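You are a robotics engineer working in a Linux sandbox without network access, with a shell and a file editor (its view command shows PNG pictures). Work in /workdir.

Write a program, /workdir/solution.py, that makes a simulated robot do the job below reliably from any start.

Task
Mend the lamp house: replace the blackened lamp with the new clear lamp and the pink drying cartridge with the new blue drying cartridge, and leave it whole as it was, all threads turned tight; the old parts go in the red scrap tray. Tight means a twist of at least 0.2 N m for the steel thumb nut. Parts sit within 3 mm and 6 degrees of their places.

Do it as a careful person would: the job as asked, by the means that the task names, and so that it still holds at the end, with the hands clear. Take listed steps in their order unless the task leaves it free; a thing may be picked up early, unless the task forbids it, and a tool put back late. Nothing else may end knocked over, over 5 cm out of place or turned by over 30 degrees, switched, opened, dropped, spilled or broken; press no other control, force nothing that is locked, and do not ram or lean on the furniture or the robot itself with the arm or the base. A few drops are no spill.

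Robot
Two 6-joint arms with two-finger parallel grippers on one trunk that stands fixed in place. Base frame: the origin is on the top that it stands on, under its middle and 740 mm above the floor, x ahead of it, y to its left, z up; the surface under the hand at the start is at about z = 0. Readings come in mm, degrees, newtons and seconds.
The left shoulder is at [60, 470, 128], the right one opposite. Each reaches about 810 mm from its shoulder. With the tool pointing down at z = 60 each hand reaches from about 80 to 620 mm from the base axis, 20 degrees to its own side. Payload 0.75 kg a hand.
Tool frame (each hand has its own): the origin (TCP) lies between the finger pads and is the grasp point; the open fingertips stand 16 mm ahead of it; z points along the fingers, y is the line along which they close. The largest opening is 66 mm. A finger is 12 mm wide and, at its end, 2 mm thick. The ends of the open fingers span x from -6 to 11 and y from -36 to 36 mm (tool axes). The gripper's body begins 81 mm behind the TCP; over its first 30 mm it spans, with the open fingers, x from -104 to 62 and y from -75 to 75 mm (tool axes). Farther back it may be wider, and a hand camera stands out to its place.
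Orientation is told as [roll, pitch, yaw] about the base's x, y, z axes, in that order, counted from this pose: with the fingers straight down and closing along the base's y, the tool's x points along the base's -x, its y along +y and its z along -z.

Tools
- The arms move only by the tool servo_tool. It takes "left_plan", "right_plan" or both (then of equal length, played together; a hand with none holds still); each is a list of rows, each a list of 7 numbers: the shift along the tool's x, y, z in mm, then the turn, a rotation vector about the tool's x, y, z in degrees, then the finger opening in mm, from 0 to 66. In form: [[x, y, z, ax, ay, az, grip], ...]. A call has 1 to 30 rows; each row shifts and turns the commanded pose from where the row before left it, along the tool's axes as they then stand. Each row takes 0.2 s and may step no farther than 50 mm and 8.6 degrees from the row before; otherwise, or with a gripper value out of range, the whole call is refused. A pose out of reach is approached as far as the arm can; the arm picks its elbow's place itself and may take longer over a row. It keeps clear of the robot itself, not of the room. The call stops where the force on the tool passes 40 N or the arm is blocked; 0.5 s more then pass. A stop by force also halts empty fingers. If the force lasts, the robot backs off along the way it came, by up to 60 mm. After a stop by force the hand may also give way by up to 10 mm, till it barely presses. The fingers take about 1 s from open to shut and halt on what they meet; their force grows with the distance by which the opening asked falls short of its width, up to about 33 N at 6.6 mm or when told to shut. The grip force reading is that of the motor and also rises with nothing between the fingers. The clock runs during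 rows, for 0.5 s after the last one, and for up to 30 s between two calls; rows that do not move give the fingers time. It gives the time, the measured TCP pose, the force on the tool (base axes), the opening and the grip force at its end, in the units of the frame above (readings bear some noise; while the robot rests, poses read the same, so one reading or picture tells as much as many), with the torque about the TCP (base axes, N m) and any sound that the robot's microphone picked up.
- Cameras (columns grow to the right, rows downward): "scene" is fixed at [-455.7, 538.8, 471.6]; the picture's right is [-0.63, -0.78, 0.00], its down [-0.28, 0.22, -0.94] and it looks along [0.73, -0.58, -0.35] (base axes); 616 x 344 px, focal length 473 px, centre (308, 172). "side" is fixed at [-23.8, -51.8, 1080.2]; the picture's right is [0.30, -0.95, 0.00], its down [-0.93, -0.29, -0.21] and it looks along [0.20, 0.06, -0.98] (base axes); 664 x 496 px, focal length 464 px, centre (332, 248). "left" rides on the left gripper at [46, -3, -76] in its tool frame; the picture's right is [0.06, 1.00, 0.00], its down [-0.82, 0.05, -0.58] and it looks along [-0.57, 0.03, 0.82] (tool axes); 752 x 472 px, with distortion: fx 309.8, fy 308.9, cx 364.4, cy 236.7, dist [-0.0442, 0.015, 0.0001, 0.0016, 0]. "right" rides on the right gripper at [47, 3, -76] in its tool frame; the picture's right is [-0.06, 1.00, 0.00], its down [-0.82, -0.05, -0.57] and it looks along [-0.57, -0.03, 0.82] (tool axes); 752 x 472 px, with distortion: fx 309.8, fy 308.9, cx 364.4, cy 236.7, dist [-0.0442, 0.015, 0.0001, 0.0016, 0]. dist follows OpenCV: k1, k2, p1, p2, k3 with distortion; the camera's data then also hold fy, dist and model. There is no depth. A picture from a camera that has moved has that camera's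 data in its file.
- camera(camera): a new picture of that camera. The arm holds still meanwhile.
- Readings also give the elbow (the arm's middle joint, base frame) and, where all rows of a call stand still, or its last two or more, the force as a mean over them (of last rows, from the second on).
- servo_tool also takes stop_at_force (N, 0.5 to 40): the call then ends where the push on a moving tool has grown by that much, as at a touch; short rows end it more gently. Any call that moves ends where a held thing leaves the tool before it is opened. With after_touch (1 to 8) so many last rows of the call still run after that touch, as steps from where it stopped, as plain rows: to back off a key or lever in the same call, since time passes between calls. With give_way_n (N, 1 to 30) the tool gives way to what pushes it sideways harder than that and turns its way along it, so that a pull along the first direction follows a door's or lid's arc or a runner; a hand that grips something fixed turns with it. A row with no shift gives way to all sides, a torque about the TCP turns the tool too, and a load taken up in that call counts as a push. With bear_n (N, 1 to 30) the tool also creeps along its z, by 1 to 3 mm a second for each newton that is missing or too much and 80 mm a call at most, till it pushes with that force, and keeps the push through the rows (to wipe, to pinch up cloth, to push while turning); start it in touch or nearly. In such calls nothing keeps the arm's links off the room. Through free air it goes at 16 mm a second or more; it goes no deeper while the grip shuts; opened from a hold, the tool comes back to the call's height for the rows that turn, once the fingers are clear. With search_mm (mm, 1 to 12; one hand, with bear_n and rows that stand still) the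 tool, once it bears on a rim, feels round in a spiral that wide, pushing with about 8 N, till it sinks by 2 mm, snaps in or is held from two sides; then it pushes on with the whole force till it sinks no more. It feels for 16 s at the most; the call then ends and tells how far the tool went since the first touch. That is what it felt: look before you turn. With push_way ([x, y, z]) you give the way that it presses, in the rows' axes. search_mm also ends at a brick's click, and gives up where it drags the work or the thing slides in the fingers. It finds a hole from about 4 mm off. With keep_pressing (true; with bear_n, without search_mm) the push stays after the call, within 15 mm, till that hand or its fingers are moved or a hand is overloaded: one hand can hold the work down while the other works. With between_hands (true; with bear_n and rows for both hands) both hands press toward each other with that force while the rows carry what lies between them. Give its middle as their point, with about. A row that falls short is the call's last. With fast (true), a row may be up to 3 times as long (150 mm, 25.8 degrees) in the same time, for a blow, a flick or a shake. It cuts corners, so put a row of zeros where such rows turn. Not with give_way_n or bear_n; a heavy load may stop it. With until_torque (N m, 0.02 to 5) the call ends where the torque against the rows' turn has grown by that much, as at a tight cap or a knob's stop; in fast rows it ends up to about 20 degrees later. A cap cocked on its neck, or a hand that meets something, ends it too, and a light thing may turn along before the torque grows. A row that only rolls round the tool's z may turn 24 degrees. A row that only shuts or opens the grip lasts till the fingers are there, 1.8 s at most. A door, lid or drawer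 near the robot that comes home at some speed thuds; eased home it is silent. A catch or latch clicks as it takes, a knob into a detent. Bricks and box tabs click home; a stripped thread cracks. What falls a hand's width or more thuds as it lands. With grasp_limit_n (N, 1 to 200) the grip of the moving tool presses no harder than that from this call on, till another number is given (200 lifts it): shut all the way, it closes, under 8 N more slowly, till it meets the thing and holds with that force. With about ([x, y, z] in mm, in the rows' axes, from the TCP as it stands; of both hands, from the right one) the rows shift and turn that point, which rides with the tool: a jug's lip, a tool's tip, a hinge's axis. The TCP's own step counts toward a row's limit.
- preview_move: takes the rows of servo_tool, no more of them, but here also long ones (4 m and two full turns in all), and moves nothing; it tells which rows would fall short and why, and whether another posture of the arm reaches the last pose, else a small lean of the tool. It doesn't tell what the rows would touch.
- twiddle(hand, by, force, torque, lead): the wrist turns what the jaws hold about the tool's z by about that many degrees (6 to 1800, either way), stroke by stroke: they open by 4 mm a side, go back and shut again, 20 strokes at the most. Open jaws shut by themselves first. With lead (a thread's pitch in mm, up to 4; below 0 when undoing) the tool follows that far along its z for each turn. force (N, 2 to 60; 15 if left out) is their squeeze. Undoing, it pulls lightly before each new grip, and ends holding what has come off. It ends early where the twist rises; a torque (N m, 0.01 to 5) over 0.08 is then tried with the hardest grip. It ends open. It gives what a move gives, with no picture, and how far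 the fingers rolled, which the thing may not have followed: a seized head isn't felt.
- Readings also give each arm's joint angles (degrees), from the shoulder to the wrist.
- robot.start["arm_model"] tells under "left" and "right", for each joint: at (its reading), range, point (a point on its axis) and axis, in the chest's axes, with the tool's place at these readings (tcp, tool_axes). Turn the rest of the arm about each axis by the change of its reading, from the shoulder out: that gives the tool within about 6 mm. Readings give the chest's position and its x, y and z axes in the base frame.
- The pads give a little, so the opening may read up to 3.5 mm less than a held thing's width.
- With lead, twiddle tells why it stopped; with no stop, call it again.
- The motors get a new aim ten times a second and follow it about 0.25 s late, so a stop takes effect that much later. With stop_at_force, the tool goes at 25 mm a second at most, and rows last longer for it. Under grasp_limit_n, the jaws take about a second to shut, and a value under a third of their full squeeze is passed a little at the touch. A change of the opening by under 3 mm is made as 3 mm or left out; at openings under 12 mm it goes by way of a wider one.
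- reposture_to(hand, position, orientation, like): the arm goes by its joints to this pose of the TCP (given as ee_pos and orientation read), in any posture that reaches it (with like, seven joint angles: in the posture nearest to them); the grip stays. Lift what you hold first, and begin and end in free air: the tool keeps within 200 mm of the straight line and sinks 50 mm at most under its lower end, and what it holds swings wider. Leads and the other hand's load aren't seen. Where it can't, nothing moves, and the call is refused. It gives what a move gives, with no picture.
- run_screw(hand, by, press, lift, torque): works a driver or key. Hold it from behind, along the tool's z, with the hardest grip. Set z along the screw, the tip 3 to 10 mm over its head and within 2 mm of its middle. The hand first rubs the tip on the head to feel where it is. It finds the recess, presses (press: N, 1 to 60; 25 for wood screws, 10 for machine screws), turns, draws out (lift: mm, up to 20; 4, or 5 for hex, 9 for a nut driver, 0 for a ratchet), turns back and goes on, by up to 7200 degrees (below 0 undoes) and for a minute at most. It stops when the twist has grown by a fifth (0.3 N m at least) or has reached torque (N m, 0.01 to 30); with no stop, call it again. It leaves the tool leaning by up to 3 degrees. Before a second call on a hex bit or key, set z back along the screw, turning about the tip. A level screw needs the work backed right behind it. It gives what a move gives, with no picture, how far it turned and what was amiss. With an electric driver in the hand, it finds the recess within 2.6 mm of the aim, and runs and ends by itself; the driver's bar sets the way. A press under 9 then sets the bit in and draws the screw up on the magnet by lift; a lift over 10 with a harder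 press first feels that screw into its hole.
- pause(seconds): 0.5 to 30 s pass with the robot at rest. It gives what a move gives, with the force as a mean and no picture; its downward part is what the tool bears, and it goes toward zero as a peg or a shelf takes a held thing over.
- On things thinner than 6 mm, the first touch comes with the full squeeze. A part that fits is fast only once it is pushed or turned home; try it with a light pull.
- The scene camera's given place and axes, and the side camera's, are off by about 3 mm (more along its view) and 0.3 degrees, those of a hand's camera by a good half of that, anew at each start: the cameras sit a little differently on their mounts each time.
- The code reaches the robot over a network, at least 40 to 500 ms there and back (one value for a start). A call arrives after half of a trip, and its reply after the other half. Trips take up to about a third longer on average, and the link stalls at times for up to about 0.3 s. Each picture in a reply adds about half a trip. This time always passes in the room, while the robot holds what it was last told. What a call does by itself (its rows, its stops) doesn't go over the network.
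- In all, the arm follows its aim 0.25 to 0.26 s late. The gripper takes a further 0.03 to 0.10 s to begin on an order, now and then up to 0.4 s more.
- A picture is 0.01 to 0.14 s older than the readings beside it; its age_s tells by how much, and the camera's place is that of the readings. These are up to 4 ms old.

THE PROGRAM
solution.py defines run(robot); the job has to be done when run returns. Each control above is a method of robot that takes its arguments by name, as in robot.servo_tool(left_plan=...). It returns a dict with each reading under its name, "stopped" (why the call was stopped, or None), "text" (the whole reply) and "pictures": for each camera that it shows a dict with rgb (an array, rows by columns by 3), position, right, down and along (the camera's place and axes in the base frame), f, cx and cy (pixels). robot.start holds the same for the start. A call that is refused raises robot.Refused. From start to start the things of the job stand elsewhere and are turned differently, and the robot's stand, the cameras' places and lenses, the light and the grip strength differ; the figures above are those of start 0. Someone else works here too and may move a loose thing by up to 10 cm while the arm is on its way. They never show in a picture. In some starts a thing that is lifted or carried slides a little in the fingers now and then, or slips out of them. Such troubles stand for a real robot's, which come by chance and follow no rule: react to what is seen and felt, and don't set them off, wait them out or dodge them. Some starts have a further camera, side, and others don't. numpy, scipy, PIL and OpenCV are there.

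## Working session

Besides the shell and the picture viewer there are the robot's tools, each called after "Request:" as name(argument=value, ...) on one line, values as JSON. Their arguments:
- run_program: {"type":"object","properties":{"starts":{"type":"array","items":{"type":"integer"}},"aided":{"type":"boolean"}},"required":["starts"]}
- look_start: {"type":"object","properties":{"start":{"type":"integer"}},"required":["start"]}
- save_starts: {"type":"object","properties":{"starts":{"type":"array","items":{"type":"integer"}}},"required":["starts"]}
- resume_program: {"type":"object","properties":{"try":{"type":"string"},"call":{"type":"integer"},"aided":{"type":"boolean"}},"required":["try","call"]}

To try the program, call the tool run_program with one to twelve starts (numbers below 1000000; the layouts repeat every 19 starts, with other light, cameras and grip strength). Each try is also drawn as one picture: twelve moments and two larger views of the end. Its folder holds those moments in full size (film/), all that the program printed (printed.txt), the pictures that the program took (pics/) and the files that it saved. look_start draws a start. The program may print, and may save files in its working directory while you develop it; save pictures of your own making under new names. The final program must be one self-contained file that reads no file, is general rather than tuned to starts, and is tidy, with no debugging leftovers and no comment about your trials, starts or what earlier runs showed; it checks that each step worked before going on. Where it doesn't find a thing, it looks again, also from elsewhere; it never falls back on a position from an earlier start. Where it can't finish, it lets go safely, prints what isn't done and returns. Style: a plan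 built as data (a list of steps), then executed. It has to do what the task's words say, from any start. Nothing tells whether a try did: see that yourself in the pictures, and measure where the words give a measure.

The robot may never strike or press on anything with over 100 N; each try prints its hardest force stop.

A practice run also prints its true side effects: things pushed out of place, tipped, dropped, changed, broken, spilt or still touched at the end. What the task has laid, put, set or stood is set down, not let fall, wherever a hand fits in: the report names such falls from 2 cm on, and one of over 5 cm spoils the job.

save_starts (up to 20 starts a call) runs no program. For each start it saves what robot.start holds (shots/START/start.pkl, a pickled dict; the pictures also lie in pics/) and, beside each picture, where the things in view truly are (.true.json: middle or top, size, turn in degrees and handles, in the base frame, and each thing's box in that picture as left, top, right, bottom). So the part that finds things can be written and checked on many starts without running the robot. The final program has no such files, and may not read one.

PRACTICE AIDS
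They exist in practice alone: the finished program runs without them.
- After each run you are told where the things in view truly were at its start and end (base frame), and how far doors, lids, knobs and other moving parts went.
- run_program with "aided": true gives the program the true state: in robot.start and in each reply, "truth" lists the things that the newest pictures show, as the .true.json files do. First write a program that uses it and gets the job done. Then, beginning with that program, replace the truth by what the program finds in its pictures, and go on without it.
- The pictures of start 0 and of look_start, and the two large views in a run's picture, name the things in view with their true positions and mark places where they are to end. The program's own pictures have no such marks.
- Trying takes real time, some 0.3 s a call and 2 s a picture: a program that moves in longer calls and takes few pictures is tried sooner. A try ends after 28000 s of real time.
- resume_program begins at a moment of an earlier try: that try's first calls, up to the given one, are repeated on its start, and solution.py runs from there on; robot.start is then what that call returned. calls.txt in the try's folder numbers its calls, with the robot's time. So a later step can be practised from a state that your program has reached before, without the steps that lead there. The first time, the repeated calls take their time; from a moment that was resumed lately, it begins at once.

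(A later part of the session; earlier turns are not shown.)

```bash
cd /workdir && cat src/c_kin.py src/d_things.py
```

```text
# ------------------------------------------------------------------ the arms

def signed_angle(a, b, axis):
    def dot(u, v):
        return (u * v).sum(-1)
    return np.degrees(np.arctan2(dot(np.cross(a, b), axis), dot(a, b) - dot(a, axis) * dot(b, axis)))


class Kinematics:
    """Waist, shoulder, elbow and ball wrist, with sizes and ranges from the arm's model."""

    JOINTS = [0, 1, 3, 4, 5, 6]

    def __init__(self, model, chest):
        points = carry(chest, np.array(model["point"], float)[self.JOINTS])
        axes = np.array(model["axis"], float)[self.JOINTS] @ chest[:3, :3].T
        tool = chest @ pose(model["tcp"], squared(np.array(model["tool_axes"], float).T))
        self.shoulder, elbow, wrist = points[[1, 2, 4]]
        self.upper, self.fore = np.linalg.norm(elbow - self.shoulder), np.linalg.norm(wrist - elbow)
        self.hand = np.linalg.norm(tool[:3, 3] - wrist)
        pitch, fore = np.cross(Z, wrist - self.shoulder), wrist - elbow
        ways = [Z, pitch, pitch, fore, np.cross(fore, tool[:3, 2]), tool[:3, 2]]
        signs = np.sign((axes * ways).sum(1))[:, None]
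        travel = (np.array(model["range"], float) - np.array(model["at"], float)[:, None])[self.JOINTS]
        self.range = np.sort(self.solve(tool[None])[0].T + signs * travel, axis=1)

    def solve(self, T):
        """Joint angles, elbows and wrists for a stack of poses."""
        wrist = T[:, :3, 3] - self.hand * T[:, :3, 2]
        way = wrist - self.shoulder
        span = np.linalg.norm(way, axis=1)
        ahead = unit(way * [1, 1, 0])
        pitch = np.cross(Z, ahead)
        lift = np.arccos(np.clip((self.upper ** 2 + span ** 2 - self.fore ** 2) / (2 * self.upper * span), -1, 1))
        lean = (np.arccos(way[:, 2] / span) - lift)[:, None]
        upper = np.sin(lean) * ahead + np.cos(lean) * Z
        elbow = self.shoulder + self.upper * upper
        fore, tool_z = unit(wrist - elbow), T[:, :3, 2]
        hinge = unit(np.cross(fore, tool_z))
        angles = np.stack([np.degrees(np.arctan2(ahead[:, 1], ahead[:, 0])), np.degrees(lean[:, 0]),
                           signed_angle(upper, fore, pitch), signed_angle(pitch, hinge, fore),
                           signed_angle(fore, tool_z, hinge), signed_angle(hinge, T[:, :3, 1], tool_z)], 1)
        return angles, elbow, wrist

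    def angles(self, T):
        return self.solve(T[None])[0][0]

    def forward(self, q):
        R = turn(Z * q[0]) @ turn(Y * q[1])
        p = self.shoulder + self.upper * R[:, 2]
        R = R @ turn(Y * q[2])
        p = p + self.fore * R[:, 2]
        R = R @ turn(Z * q[3]) @ turn(Y * q[4]) @ turn(Z * q[5])
        return pose(p + self.hand * R[:, 2], R)

    def leg(self, qa, qb, pace=35.0):
        """Poses on the straight way between two postures, a row apart; the last joint never passes its ends."""
        a, b = (self.forward(np.r_[q[:5], 0]) for q in (qa, qb))
        distance, angle = gap(a, b)
        n = int(np.ceil(max(distance / pace, (angle + abs(qb[5] - qa[5])) / 8.0, 1e-6)))
        return [between(a, b, t) @ pose(R=turn(Z * (qa[5] + t * (qb[5] - qa[5])))) for t in (np.arange(n) + 1) / n]

    def bent(self, q, errors):
        """The true joint angles: the readings, plus their offsets, plus the sag under gravity."""
        fore = np.sin(np.radians(q[1] + q[2]))
        lever = np.sin(np.radians(q[1])) + fore
        return q + errors[:6] + np.array([0, errors[6] * lever, errors[7] * fore, 0, 0, 0])


def finger_shape(width):
    """The outlines of both fingers in the tool's frame."""
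    shape = Shape(1.0)
    for side in (-1, 1):
        def at(x, out, z):
            return x, side * (width / 2 + out), z
        shape.line(at(7.3, 0, 16.1), at(-0.5, 0, 16.1), (0, -side, 1), "dark")
        shape.line(at(-2.2, 0.15, 14.1), at(-15.9, 3.9, -23.9), (-1, -side, 0), "dark")
        shape.line(at(8.7, 3.1, 14.1), at(13.3, 13.0, -8.9), (1, 0, 1), "dark")
    return shape


def finger_hulls(width):
    """Convex bodies that cover each finger, in the tool's frame."""
    blade = [(8.3, 0, 16.1), (-1.5, 0, 16.1), (8.3, 2.3, 16.1), (19.5, 5, -40), (19.5, 26, -40),
             (-27, 7, -55), (-27, 30, -55)]
    root = [(21, 5, -32), (21, 40, -32), (21, 5, -62), (21, 40, -62), (-10, 7, -60), (-10, 40, -60)]
    return [(np.array(hull, float) + (0, width / 2, 0)) * (1, side, 1) for hull in (blade, root) for side in (-1, 1)]


def hand_spheres(width):
    """Centres and radii, with a margin, of spheres that cover the fingers and the hand."""
    rows = []
    for z in (15, 10, 4, -4, -14, -26, -40, -58, -74):
        back = min(16 - z, 56)
        inner, outer = 1 + 0.09 * back, 1.5 + (0.42 * back if z > -30 else 38)
        rows += [(x, side * (width / 2 + y), z, 1 + 0.06 * back) for side in (-1, 1) for y in (inner, outer)
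                 for x in (-1 - 0.36 * back, 3, 7.5 + 0.2 * back)]
    rows += [(x, y, -93, 19) for x in (-23, 0, 23) for y in np.linspace(-63, 63, 7)]
    rows += [(54, 0, -86, 19), (-84, 0, -122, 32), (-52, 0, -122, 32), (-95, 12, -111, 17), (-95, -12, -111, 17)]
    return np.array(rows + [(0, 0, z, 47) for z in (-130, -165, -200)], float)


class Hitch(Exception):
    """Something went otherwise than planned, and the step has to look again."""


class Arm:
    """One arm. Its poses are true ones: the readings corrected by the calibration."""

    FRICTION = np.array([0.2, 0.42, 0.28, 0.03, 0.05, 0.25])

    def __init__(self, robot, side):
        start = robot.start
        self.robot, self.side = robot, side
        chest = pose(start["chest position"], np.array(start["chest axes"], float).T)
        self.kin = Kinematics(start["arm_model"][side], chest)
        self.errors = np.zeros(8)
        self.take(start)
        self.aim, self.grip = self.read, self.width
        self.told_mount = self.mount = inv(self.read) @ View(start["pictures"][side]).T
        self.home = pose(self.kin.shoulder + (210, 0, 180), DOWN)

    def take(self, reply):
        R = Rotation.from_euler("xyz", reply[self.side + "_orientation"], degrees=True).as_matrix()
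        self.read = pose(reply[self.side + "_ee_pos"], R @ DOWN)
        self.width = reply[self.side + "_gripper_width"]
        self.force = np.array(reply[self.side + "_force"], float)
        self.stopped, self.text = reply.get("stopped"), reply.get("text", "")

    @property
    def q(self):
        return self.kin.angles(self.read)

    @property
    def posture(self):
        return self.kin.bent(self.q, self.errors)

    @property
    def T(self):
        return self.kin.forward(self.posture)

    def readings_for(self, posture):
        return 2 * posture - self.kin.bent(posture, self.errors)

    def reach(self, poses):
        """Postures, elbows, wrists, and the degrees left to the nearest limit (below 0: out of reach)."""
        q, elbow, wrist = self.kin.solve(np.reshape(poses, (-1, 4, 4)))
        told = q - self.errors[:6]
        limits = np.minimum(told - self.kin.range[:, 0], self.kin.range[:, 1] - told).min(1) - 4
        stretch = np.minimum(q[:, 2], told[:, 2]) - 13
        return q, elbow, wrist, np.minimum.reduce([limits, stretch, told[:, 4] - 14, 110 - np.abs(told[:, 3])])

    def spun(self, T, spin):
        """The pose T, rolled till the last joint stands at the given angle."""
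        return T @ pose(R=turn(Z * (spin + self.errors[5] - self.kin.angles(T)[5])))

    def bodies(self):
        _, elbow, wrist, _ = self.reach(self.T)
        links = ((self.kin.shoulder, elbow[0], 45), (elbow[0], wrist[0], 42), (wrist[0], self.T[:3, 3], 55))
        return [(Shape().rod(0, 0, 0, np.linalg.norm(b - a), radius), pose(a, swing(Z, b - a))) for a, b, radius in links]

    def play(self, aims, **options):
        """Run through commanded poses, one row each."""
        for first in range(0, len(aims), 30):
            rows = []
            for aim in aims[first:first + 30]:
                step = inv(self.aim) @ aim
                rows.append([float(v) for v in (*step[:3, 3], *turn_of(step[:3, :3]), self.grip)])
                self.aim = aim
            self.take(self.robot.servo_tool(**{self.side + "_plan": rows}, **options))
            if self.stopped or "bear_n" in options:
                self.aim = self.read
            if self.stopped:
                break

    def drive(self, goals, lean, pace, free=True, **options):
        """Go through joint readings, the last one overshot by lean to overcome the joints' friction."""
        aims = [self.aim]
        for q in goals[:-1] + [goals[-1] + lean]:
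            aims += self.kin.leg(self.kin.angles(aims[-1]), q, pace)
        self.play(aims[1:] + aims[-1:] * 2, **options)
        if self.stopped and not options:
            raise Hitch(f"the {self.side} arm was stopped: {self.stopped}")
        if free and not self.stopped:
            aim = self.kin.angles(self.aim)
            aim += 0.75 * (self.q + lean - aim) * (np.abs(lean) > 0.9 * self.FRICTION)
            self.aim = self.kin.forward(np.clip(aim, self.q - 1.5 * self.FRICTION, self.q + 1.5 * self.FRICTION))

    def follow(self, postures, pace=30.0, **options):
        goals = [self.readings_for(q) for q in postures]
        way = goals[-1] - (goals[-2] if len(goals) > 1 else self.q)
        self.drive(goals, np.clip(way / 0.3, -1, 1) * self.FRICTION, pace, **options)

    def go(self, goal, pace=20.0, **options):
        """Move straight to a true pose."""
        q, _, _, room = self.reach(goal)
        if room[0] < -4:
            raise Hitch(f"a pose is out of the {self.side} arm's reach")
        self.follow(q, pace, **options)

    def settle(self, goal, within=0.7, point=(0, 0, 0), height=1.5, pace=20.0, tries=8):
        """Bring a point of the tool to where it would be in the goal pose, in spite of the joints' friction."""
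        self.go(goal, pace)
        target = self.readings_for(self.kin.angles(goal))
        for tried in range(tries):
            miss = carry(goal, point) - carry(self.T, point)
            slack = 1.0 if tried < tries / 2 else 1.4
            if np.hypot(*miss[:2]) < within * slack and abs(miss[2]) < height * slack and gap(goal, self.T)[1] < 1.2:
                return
            way = target - self.q
            move = np.abs(way) > 0.07 * np.array([1, 1, 1, 1.8, 1.8, 3])
            self.drive([np.where(move, target, self.kin.angles(self.aim))], np.sign(way) * self.FRICTION * move, pace)

    def jaws(self, width):
        self.grip = float(width)
        self.play([self.aim] * 4)

    def roll(self, angle, rise=0.0, rest=1, **options):
        """Turn the last joint alone, and tell how far it went."""
        before, n = self.q[5], int(np.ceil(abs(angle) / 22))
        aims = [shifted(self.aim, Z * rise * t) @ pose(R=turn(Z * angle * t)) for t in (np.arange(n) + 1) / n]
        self.play(aims + aims[-1:] * rest, **options)
        return self.q[5] - before

    def bear(self, way, force, rows=8, **options):
        """Push along a direction of the base frame, creeping on for as long as the work yields."""
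        self.play([self.aim] * rows, bear_n=force, push_way=[float(v) for v in self.read[:3, :3].T @ self.told(way)], **options)

    def told(self, way):
        """A true direction as the readings have it."""
        return unit(self.kin.forward(self.readings_for(self.kin.angles(shifted(self.T, way))))[:3, 3]
                    - self.kin.forward(self.readings_for(self.posture))[:3, 3])

    def look(self):
        """A picture from the hand, placed by the calibration, with the fingers masked."""
        view = View(self.robot.camera(camera=self.side)["pictures"][self.side])
        view.T = self.T @ self.mount
        for hull in finger_hulls(self.width):
            view.hide(carry(self.T, hull), 3)
        return view

    def find_fingers(self):
        """Learn how the camera sits on its mount from where it sees the fingers."""
        view = View(self.robot.camera(camera=self.side)["pictures"][self.side])
        view.T = self.told_mount
        fit = seek_shape(view, finger_shape(self.width), np.eye(4), (2, 2, 2, 0.05, 0.05, 0.05), 18)
        if fit.share > 0.8:
            self.mount = inv(fit.T) @ self.told_mount
        return fit.share > 0.8


# ------------------------------------------------------------------ the things

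class Thing:
    """Something that stands free, or is carried by a host: the lamp house or a hand."""

    GROUND = "table"

    def __init__(self, name, shape, patches, low, high, rests=(np.eye(4),), cell=10, yaws=range(0, 180, 10)):
        self.name, self.shape, self.rests, self.cell, self.yaws = name, shape, rests, cell, yaws
        self.low, self.high = np.array(low, float), np.array(high, float)
        self.corners = np.array(list(product(*zip(low, high))), float)
        self.patches = [patches.resting(rest, self.corners, 1.2 * cell + 2, self.GROUND) for rest in rests]
        self.host, self.local, self.floor, self.grasp = None, None, 0.0, None
        self.near, self.not_at = None, []

    @property
    def T(self):
        return self.local if self.host is None else self.host.T @ self.local

    @property
    def known(self):
        return self.local is not None and (not isinstance(self.host, Thing) or self.host.known)

    @property
    def middle(self):
        return carry(self.T, (self.low + self.high) / 2)

    def put(self, local, host=None):
        self.host, self.local = host, local

    def resting(self):
        """The number of the way in which it rests, and its place (x, y, yaw) on the table."""
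        way = int(np.argmin([abs(rest[2, 2] - self.T[2, 2]) for rest in self.rests]))
        rest = self.rests[way]
        if abs(rest[2, 2]) < 0.5:
            return way, np.r_[self.middle[:2], heading(self.T[:3, 2])]
        level = self.T @ inv(rest)
        return way, np.r_[level[:2, 3], heading(level[:3, 0])]


class Grasp:
    """The tool's pose in a part's frame, and how far the jaws open for it."""

    def __init__(self, T, opening, cost=0.0):
        self.T, self.opening, self.cost = T, opening, cost


class Part(Thing):
    """A round part with its origin at its lower end, gripped from above or aslant."""

    GROUND = "ground"
    SPINS = range(0, 360, 15)

    def __init__(self, name, shape, patches, length, width, widest, tips, middle, pad=2.5):
        self.width = width
        lying = pose((0, 0, (width + widest) / 4), turn(Y * 90) @ turn(Z * 180)) @ pose((0, 0, -length / 2))
        super().__init__(name, shape, patches, (-widest / 2, -widest / 2, 0), (widest / 2, widest / 2, length),
                         (np.eye(4), lying), 5, range(0, 360, 20))
        self.grasps = [Grasp(pose((pad, 0, tips + 16), DOWN), width + 10)]
        for slant, roll, cost in ((55, 180, 0), (45, 180, 0.3), (45, 0, 0.3), (66, 180, 0.5), (90, 0, 1), (90, 180, 1)):
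            depth = max(17.5 - width / 2 + 6 * np.cos(np.radians(slant)), 6)
            held = pose(Z * middle, turn(Y * slant) @ DOWN @ turn(Z * roll)) @ pose((-3, 0, -depth))
            self.grasps.append(Grasp(held, widest + 12, cost))


class Hood(Thing):
    SPINS = (0,)
    width = 10.0
    grasps = [Grasp(flat(0, 0, yaw) @ pose((2, 0, 88), DOWN), 26) for yaw in (0, 180)]


STUDS = (-48.0, 48.0)
HOOD_SEAT, LAMP_SEAT, CARTRIDGE_SEAT = pose((0, 0, 30)), pose((-18, 0, 30.5)), pose((20.8, 0, 29.8))
NUT_SEATS = [pose((x, 0, 96)) for x in STUDS]
TRAY_FLOOR = 4.0
SPUN = {spin: flat(0, 0, spin) for spin in Part.SPINS}
LEAFLET_REST = pose((0, -97, 1), turn(X * -28.4))


@lru_cache(maxsize=None)
def bare_house():
    """How the lamp house looks without its hood."""
    patches = Patches().face("grey", (-78, -39, 0, 39, 78), (-43, -25, 25, 43), [30], Z)
    return Thing("lamp house", Shape(), patches, (-85, -50, 0), (85, 50, 30)).patches


def make_house():
    shape = Shape().box((-85, -50, 0), (85, 50, 30), "cool", 5).box((45, -60, 5), (70, -50, 25))
    shape.box((-70, 50, 5), (-45, 60, 25))
    x = LAMP_SEAT[0, 3]
    shape.rod(x, 0, 30, 41.5, 14.5).ring(x, 0, 41.5, 14.5, "light").ring(x, 0, 41.5, 8.3, "dark")
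    x = CARTRIDGE_SEAT[0, 3]
    shape.rod(x, 0, 30, 43.5, 14, "dark").rim(x, 0, 43.5, 14, 1, "dark").rim(x, 0, 30, 14, -1, "dark")
    for x in STUDS:
        shape = shape + Shape(1.5).rod(x, 0, 30, 93, 4.8, "any").rod(x, 0, 93, 104, 3, "any").ring(x, 0, 105, 2.3, "any")
    patches = Patches().face("green", (-12, -4, 4, 12), [0], [117], Z)
    patches.face("dark top", (-26, 0, 26), (-21, 21), [96], Z).face("dark top", (-60, 60), (-24, 24), [96], Z)
    for way in (-1, 1):
        patches.face("green", (-10, 0, 10), [5 * way], [108], Y * way)
        patches.face("dark side", (-58, -40, 40, 58), [29 * way], (38, 62, 88), Y * way)
        patches.face("dark side", [65 * way], (-20, 0, 20), (38, 62, 88), X * way)
        patches.face("grey", (-78, -40, 0, 40, 78), [42 * way], [30], Z + Y * 3 * way)
        patches.face("grey", [77 * way], (-25, 0, 25), [30], Z + X * 3 * way)
    return Thing("lamp house", shape, patches, (-85, -50, 0), (85, 50, 96), cell=8)


def make_hood():
    shape = Shape().box((-65, -29, 0), (65, 29, 66), "dark").box((-17, -5, 64), (17, 5, 90), "green", 2)
    patches = Patches().face("green", (-12, -4, 4, 12), [0], [87], Z)
    patches.face("dark", (-60, -26, 0, 26, 60), (-23, 23), [66], Z)
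    for way in (-1, 1):
        shape.ring(48 * way, 0, 66, 3.5, "any")
        patches.face("dark", (-58, -40, 40, 58), [29 * way], (8, 32, 58), Y * way)
        patches.face("dark", [65 * way], (-20, 0, 20), (8, 32, 58), X * way)
    return Hood("hood", shape, patches, (-65, -29, 0), (65, 29, 66), cell=8)


def make_nut(name):
    shape = Shape(1.5).rod(0, 0, 0, 17, 12.7, "any").rim(0, 0, 0, 12.7, -1, "any")
    shape.ring(0, 0, 17, 12.7, "light").ring(0, 0, 17, 3.4, "dark")
    patches = Patches().disc("pale", 8, 17).disc("pale", 8, 0, -1).barrel("grey", 12.7, (5, 12))
    return Part(name, shape, patches, 17, 25.4, 25.4, 7.5, 10, 1.5)


def make_lamp(name, colour, tone):
    shape = Shape(1.5).rod(0, 0, 0, 11.7, 7.65, "brass").rim(0, 0, 0.4, 7.25, -1, "brass")
    shape.rod(0, 0, 11.7, 19.4, 15).rim(0, 0, 11.7, 15, -1, "any").rim(0, 0, 19.4, 15, 1, "any", True)
    shape.rod(0, 0, 19.4, 51.4, 13.1, tone).rim(0, 0, 51.4, 13.1, 1, tone)
    shape.rod(0, 0, 51.4, 56, 7.9).rim(0, 0, 56, 7.9, 1, tone)
    patches = Patches().barrel("brass", 7.65, (2, 5, 8)).disc("brass", 4, 0, -1)
    patches.barrel(colour, 13.1, (24, 31, 38, 45, 51)).disc(colour, 6, 56)
    return Part(name, shape, patches, 56, 26.4, 30, 36, 40)


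def make_cartridge(name, colour, tone):
    shape = Shape(1.5).rod(0, 0, 0, 6.3, 9.8, "light").rim(0, 0, 0.5, 9.3, -1, "light").rim(0, 0, 6.3, 9.8, -1, tone, True)
    shape.rod(0, 0, 6.3, 42, 8.8, tone).rod(0, 0, 42, 48, 10, tone).rim(0, 0, 48, 10, 1, tone)
    patches = Patches().barrel(colour, 9, (11, 20, 29, 38, 45)).disc(colour, 6, 48)
    patches.barrel("grey", 9.8, (1, 3)).disc("grey", 5, 0, -1)
    return Part(name, shape, patches, 48, 19.6, 20, 32, 35)


def make_holder():
    shape = Shape().box((-100.5, -24, 0), (100.5, 24, 19))
    for way in (-1, 1):
        shape.line((-98, 24 * way, 19), (98, 24 * way, 19), Y * way, "light")
        shape.line((100.5 * way, -21, 19), (100.5 * way, 21, 19), X * way, "light")
    for x, radius in ((-77.7, 8.66), (-25.9, 10.65), (25.9, 8.66), (77.7, 10.65)):
        shape.ring(x, 0, 19, radius, "dark")
    patches = Patches().face("white", (-95, -52, 0, 52, 95), (-18, 0, 18), [19], Z)
    patches.face("dim", (-77.7, -25.9, 25.9, 77.7), (-2, 2), [19], Z)
    return Thing("holder", shape, patches, (-100.5, -24, 0), (100.5, 24, 19), cell=8)


def make_tray():
    shape = Shape().box((-85, -55, 0), (85, 55, 2)).box((-85, -55, 0), (85, 55, 30), "red", 4, solid=False)
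    for way in (-1, 1):
        shape.box((-85, 53.5 * way - 1.5, 0), (85, 53.5 * way + 1.5, 30))
        shape.box((83.5 * way - 1.5, -55, 0), (83.5 * way + 1.5, 55, 30))
    patches = Patches().face("red", (-77, -40, 0, 40, 77), (-47, 0, 47), [28], Z)
    return Thing("tray", shape, patches, (-85, -55, 0), (85, 55, 30))


def make_leaflet():
    """The leaning board, in a frame with z up its face."""
    shape = Shape(6).box((-212, 0, 0), (212, 5, 302)).box((-170, 0, 0), (170, 90, 210)).box((-170, 0, 0), (170, 170, 110))
    for way in (-1, 1):
        shape.line((210 * way, 0, 0), (210 * way, 0, 300), X * way, "any")
        shape.line((-210, 0, 150 + 150 * way), (210, 0, 150 + 150 * way), Z * way, "cool" if way < 0 else "any")
    patches = Patches().face("dark", (-45, -20, 0), [0], [88], -Y).face("dark", (85, 125, 165), [0], (55, 85), -Y)
    patches.face("dark", [160], [0], [215], -Y)
    patches.face("pale", (-190, -130, -70, 35, 120, 190), [0], [8], -Y).face("pale", (-170, -80, 20), [0], [240], -Y)
    patches.face("pale", (-198, 200), [0], (60, 110, 160, 230), -Y).face("pale", (-80, 30), [0], [130], -Y)
    return Thing("leaflet", shape, patches, (-210, 0, 0), (210, 0, 30), (LEAFLET_REST,), 18, range(0, 360, 8))


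def robot_bodies():
    """The mast between the arms and the feet of the arms."""
    feet = Shape().rod(0, 0, 0, 45, 50).box((-34, -32, 0), (36, 32, 88))
    for y in (-470, 470):
        feet.rod(60, y, 0, 20, 108).rod(60, y, 0, 150, 70).box((-155, y - 50, 0), (0, y + 50, 60))
    return [(feet, np.eye(4)), (Shape().rod(0, 0, 0, 900, 26), pose((3, 0, 71), turn(Y * -18)))]
```

```bash
cd /workdir && cat src/e_room.py src/f_eyes.py
```

```text
# ------------------------------------------------------------------ the room: where things are, and the ways between them

class Site:
    """A pose for a part: on a thing that then carries it (host) or on the table, with the lift that clears it."""

    def __init__(self, T, host=None, lift=45.0, cost=0.0, floor=0.0):
        self.T, self.host, self.lift, self.cost, self.floor = T, host, lift, cost, floor


class Hop:
    """One carry of a part: the arm, the grasp, and the tool's poses at the start and at the site."""

    def __init__(self, arm, grasp, start, site, end, last):
        self.arm, self.grasp, self.start, self.site, self.end, self.last = arm, grasp, start, site, end, last


class Room:
    BACK_OFF = 65.0

    def __init__(self, arms):
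        self.arms, self.fixed, self.taken = arms, robot_bodies(), []
        self.leaflet, self.tray, self.house, self.holder = make_leaflet(), make_tray(), make_house(), make_holder()
        self.hood, self.nuts = make_hood(), [make_nut("thumb nut") for _ in STUDS]
        self.old_lamp, self.new_lamp = make_lamp("blackened lamp", "dark", "dark"), make_lamp("clear lamp", "grey", "cool")
        self.old_cartridge = make_cartridge("pink cartridge", "pink", "red")
        self.new_cartridge = make_cartridge("blue cartridge", "blue", "blue")
        self.things = [self.leaflet, self.tray, self.house, self.holder, self.new_cartridge, self.new_lamp,
                       self.hood, *self.nuts, self.old_lamp, self.old_cartridge]
        for thing, seat in zip(self.things[6:], (HOOD_SEAT, *NUT_SEATS, LAMP_SEAT, CARTRIDGE_SEAT)):
            thing.put(seat, self.house)

    def carried_by(self, host):
        return [thing for thing in self.things if thing.host is host]

    def whole(self, thing):
        """The shape of a thing together with what sits on it."""
        return sum((part.shape.moved(part.local[:3, 3]) for part in self.carried_by(thing)), thing.shape)

    def bodies(self, without=(), held=False):
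        return self.fixed + [(thing.shape, thing.T) for thing in self.things if thing.known and thing not in without
                             and thing.host not in without and (held or not isinstance(thing.host, Arm))]

    def distance(self, points, without=()):
        return np.min([shape.distance(carry(inv(T), points)) for shape, T in self.bodies(without)], 0)

    # ---- seeing

    def prepare(self, views, thing):
        """Tell the views what may stand in front of a thing."""
        for view in views:
            links = [body for arm in self.arms if np.linalg.norm(arm.T[:3, 3] - view.eye) > 150 for body in arm.bodies()]
            view.blockers = self.bodies([thing], True) + links

    def patches(self, thing):
        return bare_house() if thing is self.house and self.hood.host is not thing else thing.patches

    def search(self, thing, views, near=None, within=np.inf):
        """Look for a thing anywhere on the table, or near a place, by its colours."""
        def allowed(xy):
            ok = (np.abs(xy - (150, 0)) < (620, 560)).all(1)
            if thing is not self.leaflet:
                ok &= self.distance(np.c_[xy, np.full(len(xy), 12.0)], [thing]) > thing.high[1] * 0.8 - 6
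            for wrong in thing.not_at:
                ok &= np.linalg.norm(xy - wrong, axis=1) > 15
            return ok if near is None else ok & (np.linalg.norm(xy - near[:2], axis=1) < within)

        self.prepare(views, thing)
        found = [patches.search(views, thing.cell, thing.yaws, allowed) for patches in self.patches(thing)]
        way = int(np.argmax([evidence + 0.15 * i for i, (_, evidence) in enumerate(found)]))
        place, evidence = found[way]
        log("search", thing.name, way, place, evidence)
        if evidence < 0.42:
            return False
        if thing.known and thing.yaws[-1] < 180 and abs(wrap(place[2] - thing.resting()[1][2])) > 90:
            place[2] += 180
        in_tray = thing is not self.tray and self.in_tray(place)
        thing.floor = TRAY_FLOOR * in_tray
        thing.put(flat(*place, thing.floor) @ thing.rests[way])
        if not isinstance(thing, Part):
            sigma = (8, 6, 3, 0.05, 2, 3) if thing is self.leaflet else (8, 8, 0.1, 0.05, 0.05, 4)
            fit = fit_shape(views, self.whole(thing), thing.T, sigma)
            thing.put(fit.T if fit.share > 0.45 else thing.T)
        return True

    def in_tray(self, place):
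        return self.tray.known and bool((np.abs(carry(inv(self.tray.T), np.r_[place[:2], 0])[:2]) < (82, 52)).all())

    def evidence(self, thing, views):
        """How strongly each of the views bears out that a thing is still in its place."""
        self.prepare(views, thing)
        way, place = thing.resting()
        places = place + np.array([(x, y, 0) for x, y in product((-4, 0, 4), repeat=2)])
        return np.array([self.patches(thing)[way].evidence(view, places, True).max() for view in views])

    def refit(self, thing, view, reach=14, doubt=(5, 5, 2, 0.7, 0.7, 4)):
        """Measure a free thing's pose by its edges in a hand's picture."""
        self.prepare([view], thing)
        way, place = thing.resting()
        rest = thing.rests[way]
        guess = flat(*place, thing.floor) @ rest
        sigma = np.abs(np.reshape(doubt, (2, 3)) @ rest[:3, :3]).ravel()
        fit = seek_shape(view, self.whole(thing), guess, sigma, reach, level=True)
        log("refit", thing.name, fit, guess)
        if fit.share < 0.45 or fit.count < 14:
            return False
        thing.put(fit.T)
        return True

    # ---- moving clear of things

    def clearance(self, arm, poses, width, load=None, without=()):
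        """For each pose of the tool: the posture, the degrees to the joints' limits, and the free space round the arm."""
        q, elbow, wrist, room = arm.reach(poses)
        spheres = hand_spheres(width)
        fingers = spheres[:, 3] < 10
        if load is not None:
            grid = product(*(np.linspace(a, b, 2 + int((b - a) / 25)) for a, b in zip(load.low, load.high)))
            spheres = np.vstack([spheres, [(*carry(load.local, p), 0) for p in grid]])
            fingers = np.r_[fingers, np.ones(len(spheres) - len(fingers), bool)]
        ok = room > -4
        T, t = np.reshape(poses, (-1, 4, 4))[ok], np.linspace(0.15, 1, 6)[:, None]
        points = np.concatenate([spheres[:, :3] @ T[:, :3, :3].transpose(0, 2, 1) + T[:, None, :3, 3],
                                 wrist[ok, None] + t * (elbow - wrist)[ok, None]], 1)
        radii, fingers = np.r_[spheres[:, 3], np.full(6, 55.0)], np.r_[fingers, np.zeros(6, bool)]
        low = points[..., 2] - radii
        free = np.full(len(q), -99.0)
        free[ok] = np.minimum(self.distance(points, without) - radii, np.where(fingers & (low > -0.5), low + 10, low)).min(1)
        return q, room, free

    def route(self, arm, goal):
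        """Postures that lead the arm and its load to a pose, clear of all that is known."""
        load = next(iter(self.carried_by(arm)), None)
        width = max(arm.width, arm.grip)

        def steps(a, b):
            far, angle = gap(arm.kin.forward(np.r_[a[:5], 0]), arm.kin.forward(np.r_[b[:5], 0]))
            n = int(max(1.15 * far / 28, (1.1 * angle + abs(a[5] - b[5])) / 7.5, np.abs(a - b)[:5].max() / 7)) + 1
            return list(np.linspace(a, b, n + 1)[1:])

        def free(postures):
            _, room, space = self.clearance(arm, [arm.kin.forward(q) for q in postures], width, load)
            return np.where(room > -3, space, -99)

        def clear(a, b):
            path = steps(a, b)
            tool = np.array([arm.kin.forward(q)[:3, 3] for q in path])
            need = np.minimum(*(np.minimum(space - 1 + 0.25 * np.linalg.norm(tool - T[:3, 3], axis=1), 24)
                                for space, T in zip(ends, (arm.T, goal))))
            return (free(path) > need).all()

        start, end = arm.posture, arm.kin.angles(goal)
        ends = np.maximum(free([start, end]), -5)
        if clear(start, end):
            return steps(start, end)
        random = np.random.default_rng(1)
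        onward, backward = [start], [end]
        for tried in range(160):
            scatter = 0.25 + tried / 50
            vias = []
            for side, other in ((start, end), (end, start)):
                q = side + random.uniform(0, 0.6) * (other - side) * random.integers(0, 2, 6).clip(tried % 2)
                T = shifted(arm.kin.forward(q), random.normal((0, 0, 110), 45, 3) * scatter)
                vias.append(arm.kin.angles(T))
            for via, own, others in zip(vias, (onward, backward), (backward, onward)):
                if free([via])[0] > 15 and clear(own[0], via):
                    own.append(via)
                    for partner in others[:1] + others[1:][-3:]:
                        if clear(via, partner):
                            first, second = (via, partner) if own is onward else (partner, via)
                            corners = [start, first, second, end]
                            return [q for a, b in zip(corners, corners[1:]) if a is not b for q in steps(a, b)]
        raise Hitch(f"no free way for the {arm.side} arm")

    def vantages(self, arm, target, distance):
        """Free poses from which the hand's camera has a place in view, and their postures."""
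        outward = heading(target - arm.kin.shoulder)
        tilts = [np.zeros(3)] + [turn(Z * (outward + way)) @ Y * -tilt for way, tilt in
                                 ((0, 25), (0, 45), (60, 35), (-60, 35), (100, 30), (-100, 30), (180, 15))]
        poses = np.array([pose(target, turn(tilt) @ turn(Z * (outward + yaw)) @ DOWN) @ pose((8, 0, -distance))
                          for tilt in tilts for yaw in range(-135, 136, 45)])
        q, room, free = self.clearance(arm, poses, 66)
        good = (room > 6) & (free > 28)
        return poses[good], q[good]

    # ---- where parts can be set down, and how they get there

    def spots(self, part):
        """Free places on the table, which surely extends between the things that stand on it."""
        feet = [(x, y) for x in (-120, 140) for y in (-470, 470)]
        outline = np.vstack([feet] + [carry(thing.T, thing.corners)[:, :2] for thing in self.things
                                      if thing.known and thing.host is None])
        hull = cv2.convexHull(outline.astype(np.float32))
        radius = max(np.hypot(*part.high[:2]), 28)
        grid = np.array([(x, y, 15.0) for x in range(-300, 640, 30) for y in range(-360, 361, 30)
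                         if cv2.pointPolygonTest(hull, (x, y), True) > radius - 10])
        space = self.distance(grid, [part]) - radius
        keep = (space > 12) & np.array([not self.in_tray(p) and all(np.linalg.norm(p[:2] - t) > 45 for t in self.taken) for p in grid])
        return grid[keep] * (1, 1, 0), space[keep]

    def table_sites(self, part, costs, count, lying=False):
        """The best free sites on the table, by the given cost of their places."""
        spots, space = self.spots(part)
        total = costs(spots) + np.clip((45 - space) / 15, 0, 3)
        yaws = range(0, 360, 45) if lying or part is self.hood else (0,)
        return [Site(flat(*spots[i, :2], yaw) @ part.rests[lying], cost=total[i])
                for i in np.argsort(total)[:count] for yaw in yaws]

    def tray_sites(self, part):
        sites = []
        for x, y, yaw in product((-48, -24, 0, 24, 48), (-18, 0, 18), range(0, 360, 30)):
            for rest, cost in zip(part.rests, (12.0, 0.0)):
                T = self.tray.T @ flat(x, y, yaw, TRAY_FLOOR) @ rest
                if (cost == 0 or yaw == 0) and self.distance(carry(T, np.outer(np.linspace(0, 1, 5), Z * part.high[2]))
                                                             + Z * 14, [part]).min() > part.high[0] + 6:
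                    sites.append(Site(T, lift=50, cost=cost + (48 - abs(x)) / 40, floor=TRAY_FLOOR))
        return sites

    def house_site(self, part, seat):
        return Site(self.house.T @ seat, self.house, 36.0 if part in self.nuts else 88.0)

    def access(self, arm, part, grasp, sites):
        """For each site, the cost of holding the part there in this grasp, and the tool's pose."""
        numbers, tools = zip(*[(i, site.T @ SPUN[spin] @ grasp.T) for i, site in enumerate(sites)
                               for spin in (part.SPINS if site.T[2, 2] > 0.7 else (0,))])
        numbers, tools = np.array(numbers), np.array(tools)
        lifts = np.array([site.lift for site in sites])[numbers, None] * Z
        shifts = [0 * lifts, lifts, -self.BACK_OFF * tools[:, :3, 2], 0.4 * lifts, -0.4 * self.BACK_OFF * tools[:, :3, 2]]
        cost, posture = np.where(tools[:, 2, 2] < -0.25, grasp.cost, np.inf), np.zeros((len(tools), 6))
        for k, shift in enumerate(shifts):
            alive = np.flatnonzero(np.isfinite(cost))
            if len(alive):
                poses = tools[alive]
                poses[:, :3, 3] += shift[alive]
                q, room, free = self.clearance(arm, poses, grasp.opening, without=[part])
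                posture[alive] = q if k == 0 else posture[alive]
                tight = np.clip(1 - room / 20, 0, 1) ** 2 + 2 * np.clip(1 - free / 14, 0, 1) ** 2
                cost[alive] += np.where((room > 0) & (free > 0) & (np.abs(q - posture[alive]).max(1) < 60), tight, np.inf)
        cost += np.abs(posture[:, 5]) / 400 + np.abs(posture[:, 3]) / 100
        best = [np.flatnonzero(numbers == i)[np.argmin(cost[numbers == i])] for i in range(len(sites))]
        return cost[best], tools[best]

    def plan(self, part, goals, arms, house_arm, held=None):
        """The first hop of the best way to a goal: at once, or through one or two regrasps on the table."""
        def costs(spots):
            return sum(np.linalg.norm(spots[:, :2] - p[:2], axis=1) for p in (part.middle, goals[0].T[:3, 3])) / 250

        @lru_cache(maxsize=None)
        def layer(name):
            if name == "start":
                return [self.house_site(part, part.local) if part.host is self.house else Site(part.T)]
            if name == "goal":
                return goals
            standing = self.table_sites(part, costs, 60)
            return standing if name == "standing" else standing + self.table_sites(part, costs, 25, True)

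        @lru_cache(maxsize=None)
        def table(option, name):
            (arm, grasp), sites = option, layer(name)
            barred = not sites or (sites[0].host is self.house and (arm is not house_arm or grasp.T[2, 2] > -0.99))
            if barred:
                return np.full(max(len(sites), 1), np.inf), None
            cost, tools = self.access(arm, part, grasp, sites)
            return cost + np.array([site.cost for site in sites]) / 2, tools

        def after(names):
            """For each site of the first layer, the cost of going on from there through the others."""
            if len(names) == 1:
                return 0.0
            onward = {option: (table(option, names[1])[0] + after(names[1:])).min() for option in options}
            return np.min([table(o, names[0])[0] + 5 + onward[o] for o in options if np.isfinite(onward[o])]
                          or [np.inf], 0)

        options = list(product(arms, part.grasps))
        firsts = {held: 0.0} if held else {option: table(option, "start")[0][0] for option in options}
        firsts = {option: cost for option, cost in firsts.items() if np.isfinite(cost)}
        ways = [("goal",)] + ([("standing", "goal"), ("any", "goal"), ("any", "standing", "goal")] if isinstance(part, Part) else [])
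        best, least = None, np.inf
        for names in ways:
            if least > 5 * len(names) + 3 and firsts:
                onward = after(names)
                for option, first in firsts.items():
                    cost, tools = table(option, names[0])
                    i = int(np.argmin(cost + onward))
                    if first + (cost + onward)[i] < least:
                        least = first + (cost + onward)[i]
                        start = None if held else table(option, "start")[1][0]
                        best = Hop(*option, start, layer(names[0])[i], tools[i], len(names) == 1)
        log("plan", part.name, best, least)
        return best


# ------------------------------------------------------------------ finding the things and calibrating the arms

class Eyes:
    """Keeps the room's model true to the pictures."""

    ERRORS = np.array([1.5, 1.5, 1.5, 3, 3, 3, 0.4, 0.4])

    def __init__(self, robot, room):
        self.robot, self.room = robot, room
        self.cameras = [name for name in robot.start["pictures"] if name not in ("left", "right")]
        self.sightings, self.priors = [], {}

    def fixed_views(self):
        return [View(self.robot.camera(camera=name)["pictures"][name]) for name in self.cameras]

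    def travel(self, arm, goal):
        """Send the other arm home and take this one to a pose."""
        for mover, T in [(other, other.home) for other in self.room.arms if other is not arm] + [(arm, goal)]:
            if gap(mover.T, T)[0] > (1 if mover is arm else 50) or (mover is arm and gap(mover.T, T)[1] > 1):
                mover.follow(self.room.route(mover, T), 32)

    def wake(self):
        """Raise the hands over all that stands on the table, and let the cameras find their fingers."""
        for arm in self.room.arms:
            arm.grip = 66.0
            arm.go(shifted(arm.T, Z * max(arm.home[2, 3] - arm.T[2, 3], 1)), 30)
            inward = -np.sign(arm.home[1, 3])
            for yaw in (0, 40, 80):
                arm.go(pose(arm.home[:3, 3], turn(Z * yaw * inward) @ DOWN), 30)
                if arm.find_fingers():
                    break

    def sight(self, arm, view, landmark, reach):
        """Note where a hand's picture shows a landmark, whatever the arm's readings say."""
        self.room.prepare([view], landmark)
        view.blockers = [] if reach > 30 else view.blockers
        fit = seek_shape(view, self.room.whole(landmark), landmark.T, (15, 15, 15, 4, 4, 4), reach)
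        log("sight", arm.side, landmark.name, fit, landmark.T)
        if fit.share < 0.55 or fit.count < 50:
            return False
        weight = np.linalg.cholesky(np.linalg.inv(2 * fit.doubt + np.diag(np.square([0.5] * 3 + [0.15] * 3)))).T
        self.sightings.append((arm, arm.q, landmark, inv(arm.T) @ fit.T, weight))
        self.priors.setdefault(landmark, (flat(*landmark.resting()[1]), np.array([40, 40, 6])))
        return True

    def calibrate(self):
        """Fit the errors of the joints and the places of the landmarks to all sightings."""
        arms, marks = self.room.arms, list(self.priors)

        def unpack(x):
            return (dict(zip(arms, x[:16].reshape(2, 8) * self.ERRORS)),
                    {mark: self.priors[mark][0] @ flat(*(self.priors[mark][1] * own))
                     for mark, own in zip(marks, x[16:].reshape(-1, 3))})

        def misses(x):
            errors, places = unpack(x)
            rows = [x]
            for arm, q, mark, seen, weight in self.sightings:
                off = inv(arm.kin.forward(arm.kin.bent(q, errors[arm])) @ seen) @ places[mark]
                miss = weight @ np.r_[off[:3, 3], turn_of(off[:3, :3])]
                rows.append(miss / (1 + miss @ miss / 40) ** 0.25)
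            return np.concatenate(rows)

        errors, places = unpack(least_squares(misses, np.zeros(16 + 3 * len(marks)), max_nfev=30).x)
        for arm in arms:
            arm.errors = errors[arm]
        for mark in marks:
            mark.put(places[mark])
        log("errors", errors[arms[0]], errors[arms[1]])

    def overview(self):
        """Pictures from high above with both hands, placed by what they show of the tray and the house."""
        room, shots = self.room, []
        for arm in room.arms:
            side = np.sign(arm.home[1, 3])
            for x, y, yaw, tilt in ((250, 260, -110, 0), (300, 150, -170, -10), (330, 170, -60, 10), (180, 280, -140, 5)):
                outward = heading(np.array([x, y * side, 0]) - arm.kin.shoulder)
                T = pose((x, y * side, 335), turn(turn(Z * outward) @ Y * -tilt) @ turn(Z * yaw * side) @ DOWN)
                self.travel(arm, T)
                view = arm.look()
                shots.append((arm, arm.q, view))
                for mark in (room.tray, room.house):
                    before = mark.local
                    settled = any(a is arm for a, *_ in self.sightings)
                    if not (settled and mark.known and self.sight(arm, view, mark, 25)):
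                        if not (room.search(mark, [view], *([mark.middle, 120] if mark.known else [])) and self.sight(arm, view, mark, 12)):
                            mark.put(before)
                    if self.sightings:
                        self.calibrate()
                        view.T = arm.T @ arm.mount
        for arm, q, view in shots:
            view.T = arm.kin.forward(arm.kin.bent(q, arm.errors)) @ arm.mount
        return [view for _, _, view in shots]

    def survey(self):
        """Find the six things that stand on the table."""
        room, views = self.room, self.fixed_views()
        if any(view.T[2, 2] < -0.6 for view in views):
            for thing in room.things[:6]:
                if room.search(thing, views) and thing in (room.tray, room.house, room.holder):
                    self.priors[thing] = (flat(*thing.resting()[1]), np.array([4, 4, 1]))
        if not all(thing.known for thing in room.things[:4]):
            views += self.overview()
            for thing in room.things[:6]:
                if thing not in self.priors:
                    room.search(thing, views)
        for thing in (room.house, room.tray):
            if not thing.known:
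                raise Hitch(f"the {thing.name} is not to be seen")

    def tune(self, arm):
        """Look at the nearest landmarks from the postures that tell most about the arm's errors."""
        room = self.room
        marks = sorted((m for m in (room.house, room.holder, room.tray) if m.known),
                       key=lambda m: np.linalg.norm(m.middle - arm.kin.shoulder) - 150 * (m is room.house) + 60 * (m is room.tray))
        choices = []
        for mark in marks[:2]:
            for T, q in zip(*room.vantages(arm, mark.T[:3, 3] + Z * 0.6 * mark.high[2], 135)):
                back = inv(mark.T)
                offs = [back @ arm.kin.forward(arm.kin.bent(q, 0.1 * e)) @ inv(T) @ mark.T for e in np.diag(self.ERRORS)]
                slopes = np.array([np.r_[off[:3, 3], 2 * turn_of(off[:3, :3])] for off in offs]) * 10
                choices.append((mark, T, q, slopes @ slopes.T))
        known, seen = np.eye(8), 0
        for _ in range(9):
            if seen == 5 or not choices:
                break
            gains = [np.linalg.slogdet(known + gain)[1] - np.abs(q - arm.posture).max() / 250
                     + 6 * (seen == 0) * (mark is marks[0]) + 30 * (seen == 0) * -T[2, 2] for mark, T, q, gain in choices]
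            mark, T, _, gain = choices.pop(int(np.argmax(gains)))
            self.travel(arm, T)
            view = arm.look()
            if self.sight(arm, view, mark, (60, 35, 22)[min(seen, 2)]):
                self.calibrate()
                known, seen = known + gain, seen + 1
        if seen < 3:
            raise Hitch(f"the {arm.side} hand does not see its landmarks")

    def refresh(self):
        """Check with the fixed cameras that the loose things are still where they were."""
        room, views = self.room, self.fixed_views()
        for thing in room.things:
            if thing.host is None and thing.known and not thing.floor:
                evidence = room.evidence(thing, views)
                if evidence.max() < 0.2 and evidence.min() < -0.15:
                    log("moved", thing.name, evidence)
                    room.search(thing, views, thing.middle, 140)

    def hunt(self, thing, near=None):
        """Find a thing that is not where it was: with the fixed cameras, then with the hands from many places."""
        room, views = self.room, self.fixed_views()
        near = np.array([200.0, 0, 0]) if near is None else near * (1, 1, 0)
        if any(view.T[2, 2] < -0.6 for view in views) and room.search(thing, views, near, 200):
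            return
        targets = [np.array([x, y, 0.0]) for x, y in product((-120, 110, 300, 480), (-260, -90, 90, 260))]
        for target in [near] + sorted(targets, key=lambda p: np.linalg.norm(p - near)):
            for arm in sorted(room.arms, key=lambda a: np.linalg.norm(a.kin.shoulder - target)):
                poses, postures = room.vantages(arm, target, 210)
                if len(poses) and not room.carried_by(arm):
                    arm.grip = 66.0
                    self.travel(arm, poses[np.argmin(np.abs(postures - arm.posture).max(1) + 500 * poses[:, 2, 2])])
                    if room.search(thing, [arm.look()], target, 260):
                        return
                    break
        if not room.search(thing, views):
            raise Hitch(f"the {thing.name} is not to be seen")

    def check(self, arm, thing, reach=14, view=None):
        """Measure a thing's pose with the hand's camera. If it has gone, find it and start over."""
        view = view or arm.look()
        before = thing.T
        if not self.room.refit(thing, view, reach):
            if not (self.room.search(thing, [view], thing.middle, 140) and self.room.refit(thing, view)):
                thing.put(before)
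                if isinstance(thing, Part):
                    thing.not_at = thing.not_at[-1:] + [thing.middle[:2]]
                    thing.near, thing.local = thing.middle, None
                raise Hitch(f"the {thing.name} is not where it was")
        far, angle = gap(before, thing.T)
        if far > 22 or angle > 22:
            raise Hitch(f"the {thing.name} has moved")
        return view

    def in_hand(self, arm, part):
        """Measure how a part sits between the fingers."""
        view = arm.look()
        if arm.width < part.width - 6:
            raise Hitch(f"the {part.name} has slipped out")
        fit = seek_shape(view, part.shape, part.T, (2, 0.4, 2, 0.7, 3, 0.3), 12)
        log("in hand", part.name, fit, part.T)
        if fit.share > 0.5:
            part.put(inv(arm.T) @ fit.T, arm)
        return view
```

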